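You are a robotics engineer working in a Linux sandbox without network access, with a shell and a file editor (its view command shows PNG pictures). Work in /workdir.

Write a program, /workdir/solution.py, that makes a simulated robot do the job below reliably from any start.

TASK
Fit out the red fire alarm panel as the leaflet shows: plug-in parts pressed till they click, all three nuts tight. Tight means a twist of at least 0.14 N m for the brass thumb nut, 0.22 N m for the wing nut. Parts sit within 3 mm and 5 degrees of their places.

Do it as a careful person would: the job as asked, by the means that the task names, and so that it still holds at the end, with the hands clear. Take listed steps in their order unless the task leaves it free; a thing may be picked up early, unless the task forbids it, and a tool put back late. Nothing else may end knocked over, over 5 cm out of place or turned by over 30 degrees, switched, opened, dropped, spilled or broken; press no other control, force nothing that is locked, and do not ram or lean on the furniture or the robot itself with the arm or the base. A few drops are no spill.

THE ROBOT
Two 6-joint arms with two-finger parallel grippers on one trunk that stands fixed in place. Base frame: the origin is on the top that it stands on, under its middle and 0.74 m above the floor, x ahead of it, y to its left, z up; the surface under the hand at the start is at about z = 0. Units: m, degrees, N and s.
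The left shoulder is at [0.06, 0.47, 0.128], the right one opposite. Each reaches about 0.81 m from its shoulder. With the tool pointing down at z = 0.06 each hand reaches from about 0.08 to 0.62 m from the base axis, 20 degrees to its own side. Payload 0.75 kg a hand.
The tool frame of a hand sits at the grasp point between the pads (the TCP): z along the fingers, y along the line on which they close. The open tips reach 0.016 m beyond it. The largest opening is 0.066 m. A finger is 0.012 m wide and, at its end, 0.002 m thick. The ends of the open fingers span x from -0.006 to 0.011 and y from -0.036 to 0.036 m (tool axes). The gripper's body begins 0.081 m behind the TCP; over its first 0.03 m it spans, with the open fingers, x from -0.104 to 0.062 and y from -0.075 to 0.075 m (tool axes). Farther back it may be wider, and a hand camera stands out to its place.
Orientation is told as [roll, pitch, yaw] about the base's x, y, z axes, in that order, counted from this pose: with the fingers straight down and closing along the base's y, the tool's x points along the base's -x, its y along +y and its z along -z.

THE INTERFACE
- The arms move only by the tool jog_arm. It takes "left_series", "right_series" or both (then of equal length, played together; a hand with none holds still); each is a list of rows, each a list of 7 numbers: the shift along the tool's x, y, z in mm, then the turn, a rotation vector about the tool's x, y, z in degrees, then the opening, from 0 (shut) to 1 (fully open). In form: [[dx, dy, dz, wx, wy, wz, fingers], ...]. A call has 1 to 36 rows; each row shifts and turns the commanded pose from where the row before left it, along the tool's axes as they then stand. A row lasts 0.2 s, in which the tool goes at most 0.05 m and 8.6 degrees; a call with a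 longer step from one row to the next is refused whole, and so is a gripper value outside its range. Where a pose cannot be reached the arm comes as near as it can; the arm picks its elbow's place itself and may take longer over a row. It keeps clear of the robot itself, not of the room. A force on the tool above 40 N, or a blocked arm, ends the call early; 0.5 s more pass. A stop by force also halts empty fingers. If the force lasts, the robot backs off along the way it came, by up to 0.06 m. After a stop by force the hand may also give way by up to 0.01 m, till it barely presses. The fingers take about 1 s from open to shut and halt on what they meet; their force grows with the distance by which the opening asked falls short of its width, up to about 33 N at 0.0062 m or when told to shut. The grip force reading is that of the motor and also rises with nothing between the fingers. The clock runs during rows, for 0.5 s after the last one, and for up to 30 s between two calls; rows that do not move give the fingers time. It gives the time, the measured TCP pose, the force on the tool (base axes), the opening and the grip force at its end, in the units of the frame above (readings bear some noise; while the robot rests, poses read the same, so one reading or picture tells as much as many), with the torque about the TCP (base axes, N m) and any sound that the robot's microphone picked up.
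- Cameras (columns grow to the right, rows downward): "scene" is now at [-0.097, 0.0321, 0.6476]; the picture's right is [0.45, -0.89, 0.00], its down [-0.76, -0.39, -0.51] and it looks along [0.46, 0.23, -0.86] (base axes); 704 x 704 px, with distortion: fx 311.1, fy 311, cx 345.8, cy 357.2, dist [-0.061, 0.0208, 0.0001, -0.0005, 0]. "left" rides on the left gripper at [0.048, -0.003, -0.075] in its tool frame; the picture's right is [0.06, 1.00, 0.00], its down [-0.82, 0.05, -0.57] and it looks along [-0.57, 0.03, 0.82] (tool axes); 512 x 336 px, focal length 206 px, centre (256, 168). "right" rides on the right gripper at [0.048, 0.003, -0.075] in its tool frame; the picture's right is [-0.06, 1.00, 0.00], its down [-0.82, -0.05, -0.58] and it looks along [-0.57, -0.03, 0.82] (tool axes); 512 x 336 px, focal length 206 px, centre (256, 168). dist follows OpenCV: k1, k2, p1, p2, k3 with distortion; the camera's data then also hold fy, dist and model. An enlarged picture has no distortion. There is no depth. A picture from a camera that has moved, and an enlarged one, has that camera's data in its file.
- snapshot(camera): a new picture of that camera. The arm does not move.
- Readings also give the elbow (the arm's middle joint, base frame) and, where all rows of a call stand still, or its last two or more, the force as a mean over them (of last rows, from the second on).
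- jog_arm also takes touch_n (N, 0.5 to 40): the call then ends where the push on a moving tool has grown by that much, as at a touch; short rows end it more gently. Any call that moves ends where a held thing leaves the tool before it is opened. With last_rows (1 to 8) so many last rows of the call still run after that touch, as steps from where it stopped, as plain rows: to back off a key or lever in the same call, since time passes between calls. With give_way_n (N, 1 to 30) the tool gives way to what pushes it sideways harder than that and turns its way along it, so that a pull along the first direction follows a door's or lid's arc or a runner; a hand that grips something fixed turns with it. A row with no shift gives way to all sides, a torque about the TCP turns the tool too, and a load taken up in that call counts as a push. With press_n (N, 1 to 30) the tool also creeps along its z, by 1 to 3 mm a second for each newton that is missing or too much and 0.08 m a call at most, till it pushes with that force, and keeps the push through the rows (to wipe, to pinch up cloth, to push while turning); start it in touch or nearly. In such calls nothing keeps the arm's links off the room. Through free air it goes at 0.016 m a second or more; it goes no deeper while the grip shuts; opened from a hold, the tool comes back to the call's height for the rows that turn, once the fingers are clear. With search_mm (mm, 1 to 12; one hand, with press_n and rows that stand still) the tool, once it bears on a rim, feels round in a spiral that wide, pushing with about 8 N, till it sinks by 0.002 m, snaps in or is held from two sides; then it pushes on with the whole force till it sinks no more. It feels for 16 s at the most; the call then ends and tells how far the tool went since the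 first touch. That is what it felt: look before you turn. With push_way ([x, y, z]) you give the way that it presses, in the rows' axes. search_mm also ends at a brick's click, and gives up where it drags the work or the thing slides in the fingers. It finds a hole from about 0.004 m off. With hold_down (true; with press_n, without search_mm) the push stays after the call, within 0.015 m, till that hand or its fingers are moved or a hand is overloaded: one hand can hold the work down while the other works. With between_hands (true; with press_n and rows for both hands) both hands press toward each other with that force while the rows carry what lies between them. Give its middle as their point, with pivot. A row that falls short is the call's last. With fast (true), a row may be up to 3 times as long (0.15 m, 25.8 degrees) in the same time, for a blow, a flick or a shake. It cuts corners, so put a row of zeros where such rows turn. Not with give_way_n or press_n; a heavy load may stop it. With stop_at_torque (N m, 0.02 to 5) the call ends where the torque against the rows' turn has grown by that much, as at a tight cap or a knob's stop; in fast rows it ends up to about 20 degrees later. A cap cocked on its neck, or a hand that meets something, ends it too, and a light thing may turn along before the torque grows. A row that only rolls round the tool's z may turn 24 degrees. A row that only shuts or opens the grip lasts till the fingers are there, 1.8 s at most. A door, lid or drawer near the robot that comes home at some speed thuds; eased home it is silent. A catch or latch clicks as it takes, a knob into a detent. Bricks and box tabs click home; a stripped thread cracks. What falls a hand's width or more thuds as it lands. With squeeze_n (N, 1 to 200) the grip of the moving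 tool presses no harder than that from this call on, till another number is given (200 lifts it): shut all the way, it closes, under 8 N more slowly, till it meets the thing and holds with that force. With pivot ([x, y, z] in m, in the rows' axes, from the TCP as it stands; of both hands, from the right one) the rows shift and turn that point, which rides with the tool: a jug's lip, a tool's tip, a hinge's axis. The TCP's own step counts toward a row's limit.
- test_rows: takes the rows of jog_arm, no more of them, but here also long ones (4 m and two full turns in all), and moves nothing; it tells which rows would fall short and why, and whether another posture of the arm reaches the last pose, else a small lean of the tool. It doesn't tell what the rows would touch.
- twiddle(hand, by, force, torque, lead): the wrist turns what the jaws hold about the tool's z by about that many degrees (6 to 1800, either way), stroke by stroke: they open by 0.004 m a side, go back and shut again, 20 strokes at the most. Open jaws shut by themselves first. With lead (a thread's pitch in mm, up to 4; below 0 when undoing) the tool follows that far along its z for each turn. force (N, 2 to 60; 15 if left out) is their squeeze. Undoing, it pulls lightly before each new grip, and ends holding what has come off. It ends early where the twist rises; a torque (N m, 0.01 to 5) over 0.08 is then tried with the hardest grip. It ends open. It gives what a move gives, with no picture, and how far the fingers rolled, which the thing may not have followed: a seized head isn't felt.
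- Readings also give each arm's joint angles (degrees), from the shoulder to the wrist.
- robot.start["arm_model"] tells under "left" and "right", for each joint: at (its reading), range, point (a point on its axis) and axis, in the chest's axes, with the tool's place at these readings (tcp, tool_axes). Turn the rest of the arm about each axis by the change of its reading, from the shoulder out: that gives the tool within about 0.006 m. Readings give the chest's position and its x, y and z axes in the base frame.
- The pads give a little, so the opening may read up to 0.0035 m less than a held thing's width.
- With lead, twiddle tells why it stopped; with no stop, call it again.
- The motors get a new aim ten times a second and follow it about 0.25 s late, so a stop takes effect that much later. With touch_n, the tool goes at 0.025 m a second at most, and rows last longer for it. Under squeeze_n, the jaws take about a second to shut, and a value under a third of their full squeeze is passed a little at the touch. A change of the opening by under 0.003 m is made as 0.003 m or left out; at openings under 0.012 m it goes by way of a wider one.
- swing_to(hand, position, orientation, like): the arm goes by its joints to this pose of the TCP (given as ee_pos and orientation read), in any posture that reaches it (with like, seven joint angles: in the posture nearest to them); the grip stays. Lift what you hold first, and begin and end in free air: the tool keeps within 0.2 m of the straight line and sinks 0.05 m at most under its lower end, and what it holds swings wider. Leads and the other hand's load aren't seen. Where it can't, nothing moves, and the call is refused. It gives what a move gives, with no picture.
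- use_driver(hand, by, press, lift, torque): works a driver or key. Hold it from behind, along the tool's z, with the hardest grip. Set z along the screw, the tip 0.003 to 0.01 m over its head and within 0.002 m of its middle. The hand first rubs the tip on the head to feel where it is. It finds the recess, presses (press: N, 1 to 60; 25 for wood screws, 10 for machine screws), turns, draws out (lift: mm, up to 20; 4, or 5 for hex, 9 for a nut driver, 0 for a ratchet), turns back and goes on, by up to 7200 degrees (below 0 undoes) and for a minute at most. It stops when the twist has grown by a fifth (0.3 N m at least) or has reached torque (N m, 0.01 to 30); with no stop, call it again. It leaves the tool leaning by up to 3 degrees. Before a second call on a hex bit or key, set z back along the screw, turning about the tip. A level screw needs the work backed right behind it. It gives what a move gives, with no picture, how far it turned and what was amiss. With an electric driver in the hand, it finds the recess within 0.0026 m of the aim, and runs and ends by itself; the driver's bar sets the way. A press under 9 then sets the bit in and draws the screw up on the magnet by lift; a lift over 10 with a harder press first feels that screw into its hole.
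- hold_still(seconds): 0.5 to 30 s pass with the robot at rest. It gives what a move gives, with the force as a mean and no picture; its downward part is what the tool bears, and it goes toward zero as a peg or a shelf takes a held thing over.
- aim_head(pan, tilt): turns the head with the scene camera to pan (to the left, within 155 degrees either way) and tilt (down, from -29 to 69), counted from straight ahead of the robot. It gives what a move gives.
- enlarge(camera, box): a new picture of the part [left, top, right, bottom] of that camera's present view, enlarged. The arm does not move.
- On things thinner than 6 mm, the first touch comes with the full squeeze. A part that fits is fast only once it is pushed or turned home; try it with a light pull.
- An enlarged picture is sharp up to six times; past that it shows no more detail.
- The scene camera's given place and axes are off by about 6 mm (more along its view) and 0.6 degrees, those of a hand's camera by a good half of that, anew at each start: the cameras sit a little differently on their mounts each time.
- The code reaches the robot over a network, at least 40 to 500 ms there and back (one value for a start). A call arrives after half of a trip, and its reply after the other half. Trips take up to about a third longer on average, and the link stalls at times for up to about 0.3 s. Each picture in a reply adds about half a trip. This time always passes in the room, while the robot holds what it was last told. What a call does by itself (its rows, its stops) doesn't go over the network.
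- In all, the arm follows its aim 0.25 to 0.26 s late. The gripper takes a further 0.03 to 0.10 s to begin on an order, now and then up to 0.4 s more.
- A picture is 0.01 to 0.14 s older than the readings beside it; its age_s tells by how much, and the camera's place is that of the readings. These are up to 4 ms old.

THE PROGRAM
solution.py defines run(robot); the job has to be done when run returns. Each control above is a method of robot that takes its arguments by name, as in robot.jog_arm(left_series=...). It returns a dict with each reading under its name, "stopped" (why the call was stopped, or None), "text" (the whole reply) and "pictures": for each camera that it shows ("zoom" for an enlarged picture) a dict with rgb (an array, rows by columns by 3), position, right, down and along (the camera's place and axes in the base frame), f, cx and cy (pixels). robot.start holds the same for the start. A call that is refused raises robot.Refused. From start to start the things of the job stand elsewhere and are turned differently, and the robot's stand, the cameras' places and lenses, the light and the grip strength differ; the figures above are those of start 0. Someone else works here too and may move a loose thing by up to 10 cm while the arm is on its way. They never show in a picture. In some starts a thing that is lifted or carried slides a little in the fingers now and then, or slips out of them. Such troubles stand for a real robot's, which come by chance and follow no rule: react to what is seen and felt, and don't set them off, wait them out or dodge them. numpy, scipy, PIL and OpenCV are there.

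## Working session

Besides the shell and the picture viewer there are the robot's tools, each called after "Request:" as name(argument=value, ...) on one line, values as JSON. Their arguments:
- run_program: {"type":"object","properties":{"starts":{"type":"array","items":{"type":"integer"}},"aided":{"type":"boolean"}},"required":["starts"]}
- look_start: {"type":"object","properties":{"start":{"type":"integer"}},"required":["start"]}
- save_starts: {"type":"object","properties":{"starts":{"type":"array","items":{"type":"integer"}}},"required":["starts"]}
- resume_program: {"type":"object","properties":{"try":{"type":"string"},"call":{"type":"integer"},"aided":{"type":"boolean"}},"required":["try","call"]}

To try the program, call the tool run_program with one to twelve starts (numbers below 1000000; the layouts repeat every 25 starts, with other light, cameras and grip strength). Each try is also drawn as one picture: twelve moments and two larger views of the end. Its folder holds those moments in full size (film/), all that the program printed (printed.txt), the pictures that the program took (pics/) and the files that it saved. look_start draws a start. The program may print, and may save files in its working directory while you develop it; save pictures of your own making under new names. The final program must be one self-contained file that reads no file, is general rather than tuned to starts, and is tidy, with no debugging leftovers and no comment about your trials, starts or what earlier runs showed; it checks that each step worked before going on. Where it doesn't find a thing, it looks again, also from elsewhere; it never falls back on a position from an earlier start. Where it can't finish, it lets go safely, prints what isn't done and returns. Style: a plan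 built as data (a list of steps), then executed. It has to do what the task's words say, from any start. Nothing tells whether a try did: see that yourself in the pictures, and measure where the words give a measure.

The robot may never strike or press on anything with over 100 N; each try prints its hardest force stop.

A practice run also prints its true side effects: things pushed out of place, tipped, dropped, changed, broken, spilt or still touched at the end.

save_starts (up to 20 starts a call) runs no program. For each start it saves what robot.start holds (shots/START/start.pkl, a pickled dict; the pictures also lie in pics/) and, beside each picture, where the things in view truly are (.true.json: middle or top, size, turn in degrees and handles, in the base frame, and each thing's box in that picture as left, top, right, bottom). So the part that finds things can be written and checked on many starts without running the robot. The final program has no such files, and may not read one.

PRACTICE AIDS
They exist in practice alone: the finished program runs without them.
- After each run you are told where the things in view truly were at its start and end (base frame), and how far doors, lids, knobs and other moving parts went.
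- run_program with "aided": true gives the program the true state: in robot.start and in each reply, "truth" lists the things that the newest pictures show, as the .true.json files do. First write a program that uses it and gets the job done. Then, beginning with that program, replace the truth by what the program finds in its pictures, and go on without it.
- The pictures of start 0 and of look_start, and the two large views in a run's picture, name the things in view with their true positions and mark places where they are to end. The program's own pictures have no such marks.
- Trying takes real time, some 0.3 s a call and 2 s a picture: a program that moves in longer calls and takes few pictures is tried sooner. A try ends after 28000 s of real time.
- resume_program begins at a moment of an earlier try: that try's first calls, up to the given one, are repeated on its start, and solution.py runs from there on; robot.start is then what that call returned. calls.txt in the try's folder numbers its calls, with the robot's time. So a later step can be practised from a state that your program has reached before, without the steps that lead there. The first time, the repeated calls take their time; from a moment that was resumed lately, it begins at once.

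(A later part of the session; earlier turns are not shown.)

```bash
cd /workdir && ls && wc -l src/*.py dev/*.py
```

```text
__pycache__
dev
pics
runs
shots
solution.py
src
start0
tmp
trace.txt
   109 src/a_geometry.py
   102 src/b_solids.py
   229 src/c_models.py
   339 src/d_vision.py
    46 src/e_kinematics.py
   282 src/f_arm.py
   141 src/g_calibration.py
    64 src/h_clearance.py
   246 src/i_survey.py
   392 src/j_planning.py
   631 src/k_job.py
    37 src/l_plan.py
    59 dev/base.py
    12 dev/crop.py
    21 dev/e1.py
    12 dev/e10.py
    47 dev/e11.py
    17 dev/e12.py
    18 dev/e13.py
    17 dev/e14.py
    39 dev/e2.py
    22 dev/e3.py
    22 dev/e4.py
    37 dev/e5.py
    73 dev/e6.py
    23 dev/e7.py
    24 dev/e8.py
    49 dev/e9.py
     5 dev/ed.py
    17 dev/fit0.py
    46 dev/helpers.py
    85 dev/lib.py
     2 dev/maps.py
    47 dev/models0.py
    17 dev/models1.py
    42 dev/models2.py
    20 dev/mont.py
    27 dev/replay.py
    19 dev/show.py
     8 dev/t1.py
    20 dev/t2.py
    17 dev/t_lag.py
    35 dev/t_marks.py
    20 dev/t_plan.py
    30 dev/t_survey.py
     2 dev/tags.py
    63 dev/trace.py
    12 dev/x17.py
     4 dev/x18.py
     2 dev/x19.py
     5 dev/x20.py
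  3655 total
```

```bash
cd /workdir && cat src/k_job.py
```

```text
# ---------------------------------------------------------------------------
# The job: skills for one part at a time, and what to do when one of them fails.
# ---------------------------------------------------------------------------

SCENERY = (CASE, NEIGHBOUR, LEAFLET, BOARD, MAT, REST)
SEARCH_ORDER = (*SCENERY, STRAP, BATTERY, BATTERY, SUPPLY, DISPLAY, BLUE_PLUG, CARD, CARD, ORANGE_PLUG, YELLOW_PLUG, FUSE, FUSE,
                THUMB_NUT, THUMB_NUT, WHITE_PLUG, BUZZER, RELAY, RELAY, WING_NUT)
LOOKOUTS = tuple(np.array([x, y, 0]) for x in (0.38, 0.25, 0.51, 0.12, 0.62) for y in (0, -0.38, 0.38))
MOST_MOVES, MOST_MISHAPS, MOST_STROKES = 60, 15, 30
TIGHT_MARGINS = ((2, 0.17), (7, 0.1))    # so many readings in a row are to be so much over the twist that is asked
FLIPS = (np.eye(4), turn(z=math.pi), turn(y=math.pi), turn(x=math.pi))


class Job:
    def __init__(self, robot):
        self.robot, self.head = robot, Head(robot)
        self.arms = [Arm(robot, side) for side in ("left", "right")]
        self.things = [Thing(kind) for kind in SEARCH_ORDER]
        self.case, self.shunned, self.stale = self.of_kind(CASE)[0], [], False
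        self.case.fitted = True

    def of_kind(self, kind):
        return [thing for thing in self.things if thing.kind is kind]

    def others(self, thing):
        return [other for other in self.things if other is not thing]

    def held_by(self, arm):
        return next((thing for thing in self.things if thing.holder is arm), None)

    def around(self, thing, point=None):
        return bodies_near(self.others(thing), thing.middle if point is None else point)

    def nearest_arm(self, point):
        return min(self.arms, key=lambda arm: norm(arm.shoulder[:3, 3] - point))

    def seat(self, step):
        return self.of_kind(step.base)[0].T @ shift(*np.multiply(step.place, MM))

    def sits(self, T, step):
        """Whether a part in this pose is in its seat, though it may not be home yet."""
        off = inverse(self.seat(step)) @ T
        square = step.twist or (off @ step.kind.likenesses)[:, 0, 0].max() > math.cos(6 * DEG)
        return square and norm(off[:2, 3]) < 3 * MM and off[2, 3] < step.entered * MM and lean(T) < (6 if step.twist or step.clicks else 3.5) * DEG

    def move_panel(self, step):
        for thing in self.things:
            thing.T = step @ thing.T if thing.fitted else thing.T

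    # Moving ------------------------------------------------------------------

    def travel(self, arm, goal, jaws=None):
        """Takes a hand to a pose; out of a tight place and into one it goes slowly and straight."""
        load, fixed = self.held_by(arm), obstacles(self.things)
        if np.isnan(joint_angles(arm.shoulder, goal)).any():
            raise Trouble(f"out of the {arm.side} arm's reach")
        own = carried_blocks(arm, jaws or arm.opening, load)
        if rise := headroom(arm, arm.tool, own, fixed):
            arm.slide(shift(z=rise) @ arm.tool, stride=0.015)
        arm.jaws, above = jaws or arm.jaws, shift(z=(rise := headroom(arm, goal, own, fixed))) @ goal
        arm.go(travel_path(arm, q := joint_angles(arm.shoulder, above), own, fixed))
        arm.swing(q)
        if rise:
            arm.settle(above, 1.2 * MM)
            arm.slide(goal, stride=0.015)

    def park(self, arm):
        goal = pose((0.24, math.copysign(0.5, arm.shoulder[1, 3]), 0.3), TOOL_DOWN)
        if not arm.is_at(goal, 0.02):
            self.travel(arm, goal)

    def use(self, arm):
        """Clears the other arm away."""
        self.park(self.arms[1 - self.arms.index(arm)])
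        return arm

    # Looking -----------------------------------------------------------------

    def survey(self, kinds=SEARCH_ORDER):
        """Checks from the head where the loose things are, and looks for those that are not there."""
        for arm in self.arms:
            self.park(arm)
        survey, self.stale = Survey(self.head.survey(), self.things), False
        if not self.case.examined:
            self.find_panel(survey)
        loose = [t for t in self.things if t.kind in kinds and not t.holder and not t.fitted]
        for thing in placed(loose):
            survey.confirm(thing)
        for anywhere in (False, True):
            for thing in loose:
                if thing.T is None:
                    survey.find(thing, survey.GOOD if anywhere or thing.kind in SCENERY else survey.SURE, anywhere)
        return survey

    def find_panel(self, survey):
        """Finds the case; if it has been shifted, so has all that is in it."""
        found = Thing(CASE)
        Survey(survey.views, []).find(found, survey.GOOD)
        if self.case.T is None:
            self.case.T = found.T
        elif found.T is not None and found.T[:3, 0] @ self.case.T[:3, 0] > 0.7:
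            self.move_panel(upright(found.T, self.case.T[2, 3]) @ inverse(upright(self.case.T)))
        self.case.examined = self.case.T is not None

    def seek(self, thing):
        """Looks for a thing with a hand's camera where it was last seen, then from the head, then all over the bench."""
        if thing.last_seen is not None:
            self.look_round(thing, thing.last_seen[:3, 3] * (1, 1, 0))
        if thing.T is None:
            self.survey()
        for spot in LOOKOUTS:
            if thing.T is None:
                self.look_round(thing, spot)
        if thing.T is None:
            raise Trouble(f"no {thing.kind.name} is in sight")

    def look_round(self, thing, spot):
        arm = self.nearest_arm(spot)
        if (goal := overlook(arm, spot, self.things)) is not None:
            self.travel(self.use(arm), goal, FULL_OPENING)
            survey = Survey([arm.look(spot + y * goal[:3, 1], 0.09) for y in (0, -0.14, 0.14)], self.things)
            survey.find(thing, survey.FAIR, True)

    def find_case(self):
        """Starts the calibration with the case as the head sees it."""
        views = self.survey(SCENERY[:3]).views
        if self.case.T is None:
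            raise Trouble("the panel case is not in sight")
        calibration = Calibration([*self.arms, self.head], upright(self.case.T, 0))
        for view in sorted(views, key=lambda v: norm(v.pixels(self.case.middle) - v.centre)):
            if view.inside(view.pixels(apply(calibration.case, CASE.shape.points))).mean() > 0.3:
                calibration.sight_case(self.head, view, CASE.shape)
        return calibration

    def prepare(self):
        """Finds the case, calibrates the cameras and the arms on it, and then finds everything else."""
        calibration = self.find_case()
        for arm in self.arms:
            self.calibrate(self.use(arm), calibration)
        self.case.T = calibration.case
        for thing in self.others(self.case):
            thing.T = None
        self.survey()
        return True

    def calibrate(self, arm, calibration):
        rng, tools = np.random.default_rng(0), []
        for yaw, pitch, roll, x, y, away in rng.uniform((-180, -35, -40, -50, -30, 220), (180, 45, 40, 50, 30, 400), (3000, 6)):
            R = turn(z=yaw * DEG) @ turn(y=pitch * DEG) @ turn(x=roll * DEG) @ pose(axes=TOOL_DOWN)
            target = apply(calibration.case, np.array([x, y, 20]) * MM)
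            tools.append(pose(target) @ R @ pose(-arm.mount[:3, 3] - away * MM * np.array([-0.28, 0, 0.96])))
        tools = np.array(tools)
        tools = tools[posture_cost(joint_angles(arm.shoulder, tools)) < 1]
        hands = blocks(tools, hand_boxes(0, 66))
        low, high = (hands[..., :3] - extents(hands)).min(1), (hands[..., :3] + extents(hands)).max(1)
        tools = tools[(low[:, 2] > 0.125) & (low[:, 0] > 0.08) & (high[:, 0] < 0.5)][:150]
        unseen = blocks(np.eye(4), spans([span(400, 0, 700, 2000, 0, 90)]))
        arm.jaws = FULL_OPENING
        for q in calibration.best_postures(arm, list(joint_angles(arm.shoulder, tools)), 7):
            arm.go(travel_path(arm, q, carried_blocks(arm, arm.jaws, None), np.vstack([obstacles(self.things), unseen])))
            calibration.sight_case(arm, arm.look(), CASE.shape)
        views, openings = [], []
        for jaws in (0.05, 0.03, 0.012):
            arm.grip(jaws)
            views.append(arm.look(apply(arm.tool, (0, 0, 5 * MM)), 0.026))
            openings.append(arm.opening)
        calibration.sight_fingers(arm, views, openings)
        arm.jaws = FULL_OPENING

    def sight(self, arm, thing, earlier=(), reach=8 * MM):
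        """Fits a lying thing in a new picture from a hand and in earlier ones; gives the new picture."""
        kind, others, ground = thing.kind, self.around(thing), ground_at(self.others(thing), thing.middle)
        view = arm.look(thing.middle, norm(kind.size) / 2 + reach + 8 * MM)
        views, spreads = [*earlier, view], (7, 3.5, 1.8, 1.0)
        tips = 3 * DEG if kind is BOARD or kind.size.max() < 0.07 else DEG
        stiffness = doubt((5 * MM, 5 * MM, 2 * MM), (tips, tips, 10 * DEG))

        def settle(shape, T):
            return refine(views, shape, T, stiffness, others, spreads)

        def best(shape, poses, keep):
            starts = [T for _, T in search(view, shape, poses, reach, others, 0.6 * MM, keep)]
            return max((settle(shape, T) for T in starts), key=lambda f: f.score, default=Fit(thing.T))

        def put_down(T):
            middle = apply(T, kind.middle)
            height = apply(kind.resting(T, 0, 0, ground), kind.middle)[2]
            return kind.resting(T, *view.on_level(view.pixels(middle), height)[:2], ground)

        if apply(thing.T, kind.corners)[:, 2].min() < -MM:
            thing.T = put_down(thing.T)
        fit = settle(thing.shape, thing.T)
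        if fit.score < 0.6 or not earlier:
            turns = (0,) if kind.turns > 2 and lean(thing.T) < 0.5 else (0, -6, 6)
            poses = [nudged(thing.T, np.r_[0, 0, 0, 0, 0, a * DEG], thing.middle) for a in turns]
            fit = max(fit, best(thing.shape, poses, 2), key=lambda f: f.score - 0.03 * (f is not fit))
        if fit.score < (0.4 if thing.examined else 0.55) and kind not in SUPPORTS:
            poses = [kind.resting(turn(z=a * DEG) @ rest, *thing.middle[:2], ground) for rest in kind.rests
                     for a in range(0, 180 if kind.marked else 360, 12)]
            anew = best(kind.shape, poses, 6)
            if anew.score < 0.55:
                anew = fit_leaning(view, kind.shape, anew, functools.partial(settle, kind.shape), others, 0.6 * MM)
            if anew.score > fit.score + 0.08:
                fit, thing.votes, thing.examined = anew, None, False
        flat = put_down(levelled(fit.T))
        if norm(difference(flat, fit.T) * (0, 0, 25, 1, 1, 0)) < 9 * DEG:
            flat = refine(views, thing.shape, flat, doubt((5 * MM, 5 * MM, 0.2 * MM), (0.2 * DEG, 0.2 * DEG, 10 * DEG)), others, spreads)
            fit = max(fit, flat, key=lambda f: f.score + 0.05 * (f is flat))
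        if fit.score < 0.38:
            thing.doubt()
            self.stale |= thing.T is None
            raise Trouble(f"the {kind.name} is not where it was")
        thing.T = fit.T
        return view

    def tell_way_up(self, thing, view, T):
        """Adds what a view shows of a block's marks to what earlier ones did; gives the turn that its pose then needs."""
        if not thing.kind.marked or (thing.kind is BATTERY and abs(T[2, 1]) < 0.7):
            return FLIPS[0]
        middle, others = pose(thing.kind.middle), self.around(thing, apply(T, thing.kind.middle))
        flips = [middle @ flip @ inverse(middle) for flip in FLIPS]
        votes = np.array([mark_evidence(view, thing.kind.close, T @ flip, others) for flip in flips])
        best = votes.argmax() if thing.votes is None else ((votes := votes + thing.votes) + (0.03, 0, 0, 0)).argmax()
        thing.votes = votes[np.arange(4) ^ best]
        return flips[best] if best else FLIPS[0]

    def examine(self, arm, thing, near):
        """Looks at a thing aslant, for its exact place, its way up and the places of its neighbours."""
        self.travel(arm, viewpoint(arm, thing, self.others(thing), near), FULL_OPENING)
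        wide, surroundings = arm.look(), thing.blocks[None] + np.r_[0, 0, 0, [0.04] * 3, [0] * 9]
        for other in placed(self.others(thing)):
            if not other.fitted and clearance(surroundings, other.blocks)[0] < 0:
                stiffness = doubt((4 * MM, 4 * MM, 0.5 * MM), (0.5 * DEG, 0.5 * DEG, 2 * DEG))
                for _, T in search(wide, other.shape, [other.T], 9 * MM, self.around(other), keep=1):
                    fit = refine([wide], other.shape, T, stiffness, self.around(other), guess=other.T)
                    other.T = fit.T if fit.score > 0.45 and fit.count > 25 else other.T
        view = self.sight(arm, thing, reach=0.014)
        thing.T, thing.examined = thing.T @ self.tell_way_up(thing, view, thing.T), True

    def sight_held(self, arm, thing, view):
        """Fits the held thing, which may have slid along the pads."""
        tool, slid = arm.tool, difference(thing.grasp, thing.gripped) * (1, 0, 1, 0, 1, 0)
        guess, others = tool @ nudged(thing.gripped, slid), self.around(thing, tool[:3, 3])
        stiffness = doubt((2 * MM, 0.6 * MM, 2 * MM), (2 * DEG, 4 * DEG, 1.5 * DEG), tool)
        fit = first = refine([view], thing.shape, tool @ thing.grasp, stiffness, others, (5, 2.5, 1.3, 0.9), guess)
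        if fit.score < 0.55:
            pads = tool @ pose((PAD_MIDDLE, 0, TIP - 2 * MM))
            poses = [pads @ turn(y=a * DEG) @ shift(z=z * MM) @ inverse(pads) @ guess for a in (0, -8, 8, -18, 18, -30, 30) for z in (0, -4, 4)]
            for _, T in search(view, thing.shape, poses, 5 * MM, others, 0.5 * MM, 5, level=False):
                along_pads = tool @ nudged(thing.gripped, difference(inverse(tool) @ T, thing.gripped) * (1, 0, 1, 0, 1, 0))
                other = refine([view], thing.shape, T, stiffness, others, (4, 2, 1.3, 0.9), along_pads)
                other.score = other.score * min(other.count / max(first.count, 1), 1) ** 0.5 - 0.1
                fit = max(fit, other, key=lambda f: f.score)
        if fit.score > 0.3:
            thing.grasp = inverse(tool) @ fit.T

    def look_at_held(self, arm, thing, beyond=0.0):
        if not arm.holds(thing.width):
            raise Trouble(f"the {thing.kind.name} is not in the fingers")
        middle = apply(shift(z=-beyond / 2) @ arm.tool @ thing.grasp, thing.kind.middle)
        view = arm.look(middle, norm(thing.kind.size) / 2 + beyond / 2 + 0.01)
        if not thing.askew:
            self.sight_held(arm, thing, view)
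        return view

    def sight_panel(self, views, step):
        """Fits the case or the board in close views, and then the sharp edges inside the case if they matter."""
        stiffness, spreads = doubt((1.5 * MM, 1.5 * MM, 0.5 * MM), (0.15 * DEG, 0.15 * DEG, 0.5 * DEG)), (5, 2.5, 1.3, 0.9)

        def fit_of(base, shape, reach=0):
            others = [t.body for t in self.others(base) if t.fitted and t is not self.case]
< truncated lines 274-325 >
...):
            change = difference(thing.T @ pose(thing.kind.middle), planned @ pose(thing.kind.middle))
            turned = change[3:] * (1, 1, thing.kind.turns < 3 or lean(planned) > 0.5)
            return not thing.examined or norm(change[:3]) > 6 * MM or norm(turned) > 7 * DEG

        self.travel(arm, goal(HOVER), opening_for(route.width) * MM)
        views = [self.sight(arm, thing)]
        if has_changed():
            return
        tips = apply(goal(), [(x * MM, y * arm.jaws / 2, TIP) for x in (-1, 10) for y in (-1, 1)])[:, 2].min()
        bottom, top = np.percentile(apply(thing.T, thing.kind.corners)[:, 2] - tips, (0, 100))
        above = min(top + 3 * MM, HOVER - 5 * MM)
        arm.slide(goal(above + 3 * MM))
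        self.sight(arm, thing, views)
        if has_changed():
            return
        self.shunned.append((arm, goal()))
        self.reach_round(arm, thing, goal(), above)
        if bottom > -1.6 * MM and thing.kind in (CARD, WING_NUT):
            arm.touch_down(2 * MM)
            arm.relax()
        self.close_on(arm, thing, route.width, 30 if route.askew else 5)
        miss = difference(inverse(arm.tool) @ thing.T, route.grasp) * (1, route.askew, 1, 0, 1, 0)
        thing.holder, thing.gripped, thing.grasp, thing.failures = arm, route.grasp, nudged(route.grasp, miss), 0
        thing.askew, thing.width = route.askew, round(arm.opening / MM) + 2 if route.askew else route.width
        arm.slide(shift(z=HOVER) @ arm.tool, stride=0.015, learn=False)
        self.look_at_held(arm, thing)
        self.shunned.pop()

    def reach_round(self, arm, thing, goal, above):
        """Lowers the open fingers round a thing."""
        arm.clicked = False
        arm.lower(goal, above, 1.1 * MM, stride=7 * MM)
        miss = difference(goal, arm.tool)[:3]
        if miss[2] < -2.5 * MM or (np.abs(miss @ goal[:3, :3]) > np.array([4, 3.5, 5]) * MM).any():
            raise Trouble(f"the fingers did not get round the {thing.kind.name}")

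    def close_on(self, arm, thing, width, leeway=5):
        jaws = arm.jaws
        arm.grip(0)
        if not arm.holds(width, leeway):
            arm.grip(jaws)
            thing.examined = False
            raise Trouble(f"the fingers missed the {thing.kind.name}")

    def let_go(self, arm, thing, T):
        arm.relax()
        arm.grip(opening_for(thing.width) * MM)
        thing.T, thing.holder = T, None
        arm.slide(raised(arm.tool, HOVER), stride=0.015, learn=False)

    def set_down(self, thing, station):
        arm = thing.holder
        self.travel(arm, shift(z=0.03) @ station @ inverse(thing.grasp))
        self.look_at_held(arm, thing)
        goal = station @ inverse(thing.grasp)
        arm.slide(shift(z=8 * MM) @ goal)
        arm.lower(shift(z=-1.8 * MM) @ goal, 5 * MM, 2 * MM, stride=3.5 * MM)
        if thing.askew or thing.failures or thing.kind is WING_NUT or np.abs(station[2, :3]).max() < 0.999:
            thing.examined, thing.votes = False, None
        if station[2, 2] > 0.5:
            station = thing.kind.resting(levelled(station), *station[:2, 3], ground_at(self.things, station[:3, 3]))
        self.let_go(arm, thing, shift(*(arm.tool @ thing.grasp)[:2, 3] - station[:2, 3]) @ station)

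    def height(self, thing, step):
        """How far the held part still is over its seat."""
        return (thing.holder.tool @ thing.grasp)[2, 3] - self.seat(step)[2, 3]

    def enter(self, thing, step, turned):
        """Guides a held part into the mouth of its seat, and lowers it till it meets something."""
        arm, mouth = thing.holder, step.depth * MM

        def goal(height):
            return shift(z=height) @ self.seat(step) @ turned @ inverse(thing.grasp)

        def bottom():
            return (arm.tool @ thing.grasp)[:3, 3]

        def look(beyond):
            view = self.look_at_held(arm, thing, beyond)
            if beyond > 0.02 and (flip := self.tell_way_up(thing, view, arm.tool @ thing.grasp)) is not FLIPS[0]:
                thing.grasp, thing.gripped, thing.T = thing.grasp @ flip, thing.gripped @ flip, thing.T @ flip
                raise Trouble(f"the {thing.kind.name} is held the wrong way round")
            view.screens.append((thing.shape, arm.tool @ thing.grasp))
            return view

        def is_in():
            return arm.clicked or (self.height(thing, step) < step.entered * MM and norm((bottom() - self.seat(step)[:3, 3])[:2]) < 3.5 * MM)

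        self.travel(arm, goal(mouth + 0.022))
        views = [look(0.03)]
        self.sight_panel(views, step)
        arm.slide(goal(mouth + 7 * MM))
        for _ in range(3):
            views[1:] = [look(0.015)]
            self.sight_panel(views, step)
            if arm.is_at(goal(self.height(thing, step)), 1.8 * MM, bottom()):
                break
            arm.settle(goal(mouth + 7 * MM), MM, bottom(), tries=2)
        arm.lower(goal(mouth - 2 * MM), 3.5 * MM, 0.45 * MM, bottom)
        arm.touch_down(self.height(thing, step) + 0.5 * MM)
        if not is_in():
            arm.feel_round()
            arm.touch_down(self.height(thing, step) + 0.5 * MM)
        if not arm.clicked:
            self.look_at_held(arm, thing)
        if not is_in():
            raise Trouble(f"the {thing.kind.name} did not enter its seat")

    def snap_in(self, thing, step):
        """Presses a held part home; one that does not click is left to the fingertips only if it stands straight in its socket."""
        arm = thing.holder
        arm.press_home()
        if not arm.clicked:
            self.look_at_held(arm, thing)
            if self.height(thing, step) < -2 * MM or not self.sits(arm.tool @ thing.grasp, step):
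                raise Trouble(f"the {thing.kind.name} went awry in its socket")

    def insert(self, thing, step, turned):
        arm = thing.holder
        arm.clicked, thing.failures = False, thing.failures + 1
        try:
            self.enter(thing, step, turned)
            if step.clicks:
                self.snap_in(thing, step)
        except Trouble:
            if not (step.clicks and arm.clicked):
                raise
        height = self.height(thing, step) if step.twist else 2 * MM * (step.clicks and not arm.clicked)
        thing.fitted, thing.failures = True, 0
        self.let_go(arm, thing, shift(z=height) @ self.seat(step) @ turned)
        if not step.twist and not step.clicks:
            self.sight_seated(arm, thing, step)
        thing.secured = arm.clicked if step.clicks else not step.twist

    def secure(self, thing, step):
        """Tightens a nut, presses a plug-in part home, or looks whether another part sits well."""
        if step.twist:
            self.tighten(thing, step)
        elif step.clicks:
            self.push_home(thing, step)
        else:
            arm = self.use(self.nearest_arm(thing.middle))
            self.travel(arm, viewpoint(arm, thing, self.others(thing), arm.joints), FULL_OPENING)
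            self.sight_seated(arm, thing, step)
        thing.secured = True

    def push_home(self, thing, step):
        """Presses with the fingertips on a part that stands in its socket; one that will not click is taken out again."""
        thing.failures += 1
        if thing.failures > 2:
            thing.fitted, thing.examined = False, False
            raise Trouble(f"the {thing.kind.name} is stuck in its socket")
        arm, tool = fingertip_on(self.arms, self.others(thing), thing)
        self.travel(self.use(arm), shift(z=0.02) @ thing.T @ tool, 0.04)
        self.sight_seated(arm, thing, step)
        arm.grip(0)
        arm.clicked = False
        arm.slide(shift(z=8 * MM) @ thing.T @ tool)
        arm.lower(thing.T @ tool, 4 * MM, 0.7 * MM, lambda: apply(arm.tool, (PAD_MIDDLE, 0, TIP)))
        with contextlib.suppress(Trouble):
            arm.touch_down(6 * MM)
            arm.press_home()
        arm.relax()
        arm.slide(shift(z=HOVER) @ arm.tool, stride=0.015, learn=False)
        if not arm.clicked:
            raise Trouble(f"the {thing.kind.name} did not click")
        thing.T = pose(self.seat(step)[:3, 3], thing.T)

    def tighten(self, nut, step):
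        """Runs a nut down its stud by rolls of the wrist, till the twist is well over what is asked."""
        wrench = Wrench(self.arms, self.others(nut), nut)
        arm, jaws, was_tight = self.use(wrench.arm), opening_for(wrench.sweep) * MM, False
        self.travel(arm, shift(z=0.025) @ wrench.start(), jaws)
        for _ in range(MOST_STROKES):
            self.sight_seated(arm, nut, step)
            goal = wrench.start()
            arm.roll(joint_angles(arm.shoulder, goal)[5] - arm.joints[5])
            if arm.tool[2, 3] - goal[2, 3] < 0.01:
                arm.settle(goal, 0.9 * MM, tries=3)
            self.reach_round(arm, nut, goal, 0.012)
            self.close_on(arm, nut, wrench.width)
            first, near_seat = arm.joints[5], was_tight or nut.T[2, 3] - self.seat(step)[2, 3] < 1.8 * MM
            arm.press(8 if near_seat else 3)
            was_tight = self.wind(arm, wrench, 5 * DEG if near_seat else 15 * DEG, step.twist)
            turned = arm.joints[5] - first
            nut.T, nut.wound = nut.T @ turn(z=-turned) @ shift(z=-0.9 * MM * turned / 2 / math.pi), True
            arm.relax()
            arm.grip(jaws)
            if was_tight and near_seat:
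                return arm.slide(shift(z=HOVER) @ arm.tool, stride=0.015, learn=False)
        raise Trouble(f"the {nut.kind.name} does not get tight")

    def wind(self, arm, wrench, stride, twist):
        """Rolls on to the end of a stroke; tells whether the nut got tight on the way."""
        while wrench.last - arm.joints[5] > 4 * DEG:
            if not arm.roll(min(wrench.last - arm.joints[5], MOST_ROWS * stride), stride, stop_at_torque=0.12):
                twists = []
                while len(twists) < 6 or (len(twists) < 30 and np.mean(twists[-3:]) > 0.15 and arm.joints[5] < wrench.last + 4 * DEG):
                    if not arm.holds(wrench.width):
                        raise Trouble(f"the fingers slipped off the {wrench.nut.kind.name}")
                    arm.roll(1.5 * DEG)
                    twists.append(arm.twist)
                    if any(sum(twists[-count:]) / count > twist + margin for count, margin in TIGHT_MARGINS):
                        return True
        return False

    def recover(self):
        """Lifts the hands clear after a mishap, and takes note of what they no longer hold."""
        for arm in self.arms:
            thing = self.held_by(arm)
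            with contextlib.suppress(Trouble):
                if thing:
                    arm.grip(0)
                    if not arm.holds(thing.width):
                        self.note_fall(arm, thing)
                elif arm.jaws == 0:
                    arm.grip(min(arm.opening + SPARE_OPENING * MM, FULL_OPENING))
                if arm.tool[2, 3] < 0.15:
                    arm.relax()
                    arm.follow(arm.line(shift(z=0.03) @ arm.tool, stride=0.01), learn=False)

    def note_fall(self, arm, thing):
        """A thing that has left the fingers counts as last seen beneath them."""
        T = arm.tool @ thing.grasp
        middle = apply(T, thing.kind.middle)
        thing.last_seen = thing.kind.resting(levelled(T), *middle[:2], ground_at(self.others(thing), middle))
        thing.holder, thing.T, thing.misses = None, None, []
        arm.grip(opening_for(thing.width) * MM)

    # One step of the plan ----------------------------------------------------

    def route(self, step):
        """The best route for a part that will do for a step, or else for one that is in its way."""
        def plan(thing, seat=None, things=self.things, askew=False):
            return Route(self.arms, things, thing, seat, step.tilt_cost, self.shunned, askew)

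        seat = self.seat(step)
        if held := next((t for t in self.things if t.holder), None):
            route = plan(held, seat) if held.kind is step.kind and held.failures < 3 else None
            return route if route and route.works else plan(held)
        parts = [t for t in self.of_kind(step.kind) if not t.fitted]
        for part in parts:
            if part.T is None:
                self.seek(part)
        route = min((plan(t, seat) for t in parts), key=lambda r: (r.cost - 3 * r.thing.examined, r.thing.examined))
        if route.works or not route.thing.examined:
            return route
        for thing in parts:
            if (route := plan(thing, seat, askew=True)).works:
                return route
            for other in sorted(placed(self.others(thing)), key=lambda t: norm(t.middle - thing.middle))[:5]:
                if other.kind.grips and not other.fitted and plan(thing, seat, self.others(other), True).works:
                    if (route := plan(other, askew=True)).works:
                        return route
        for thing in parts:
            thing.examined, self.stale = False, True
            thing.doubt()
        raise Trouble(f"no way to handle the {step.kind.name}")

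    def advance(self, step):
        """Does the next piece of a step; tells whether the step is then done."""
        for thing in self.of_kind(step.kind):
            if thing.fitted and not thing.secured:
                self.secure(thing, step)
                return True
        if self.stale:
            self.survey()
        route = self.route(step)
        thing = route.thing
        if not thing.examined:
            arm = route.arm if route.works else self.nearest_arm(thing.middle)
            self.examine(self.use(arm), thing, joint_angles(arm.shoulder, thing.T @ inverse(route.grasp)) if route.works else arm.joints)
            thing.fitted = thing.kind is step.kind and thing.failures < 3 and self.sits(thing.T, step)
        elif not thing.holder:
            self.use(route.arm)
            self.pick(thing, route)
        elif route.station is not None:
            self.set_down(thing, route.next_pose())
        else:
            self.insert(thing, step, inverse(self.seat(step)) @ route.next_pose())
        return thing.secured

    def persist(self, work):
        """Calls on a piece of work till it tells that it is done, recovering from what goes wrong; tells whether it got done."""
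        mishaps = 0
        for _ in range(MOST_MOVES):
            try:
                if work():
                    return True
            except (Trouble, self.robot.Refused) as trouble:
                print(f"Mishap: {trouble}.")
                self.recover()
                if (mishaps := mishaps + 1) == MOST_MISHAPS:
                    break
        return False

    def withdraw(self):
        """Sets down what the hands still hold, and takes them clear of the work."""
        for thing in self.things:
            if thing.holder:
                self.set_down(thing, Route(self.arms, self.things, thing).next_pose())
        for arm in self.arms:
            self.park(arm)
        return True
```

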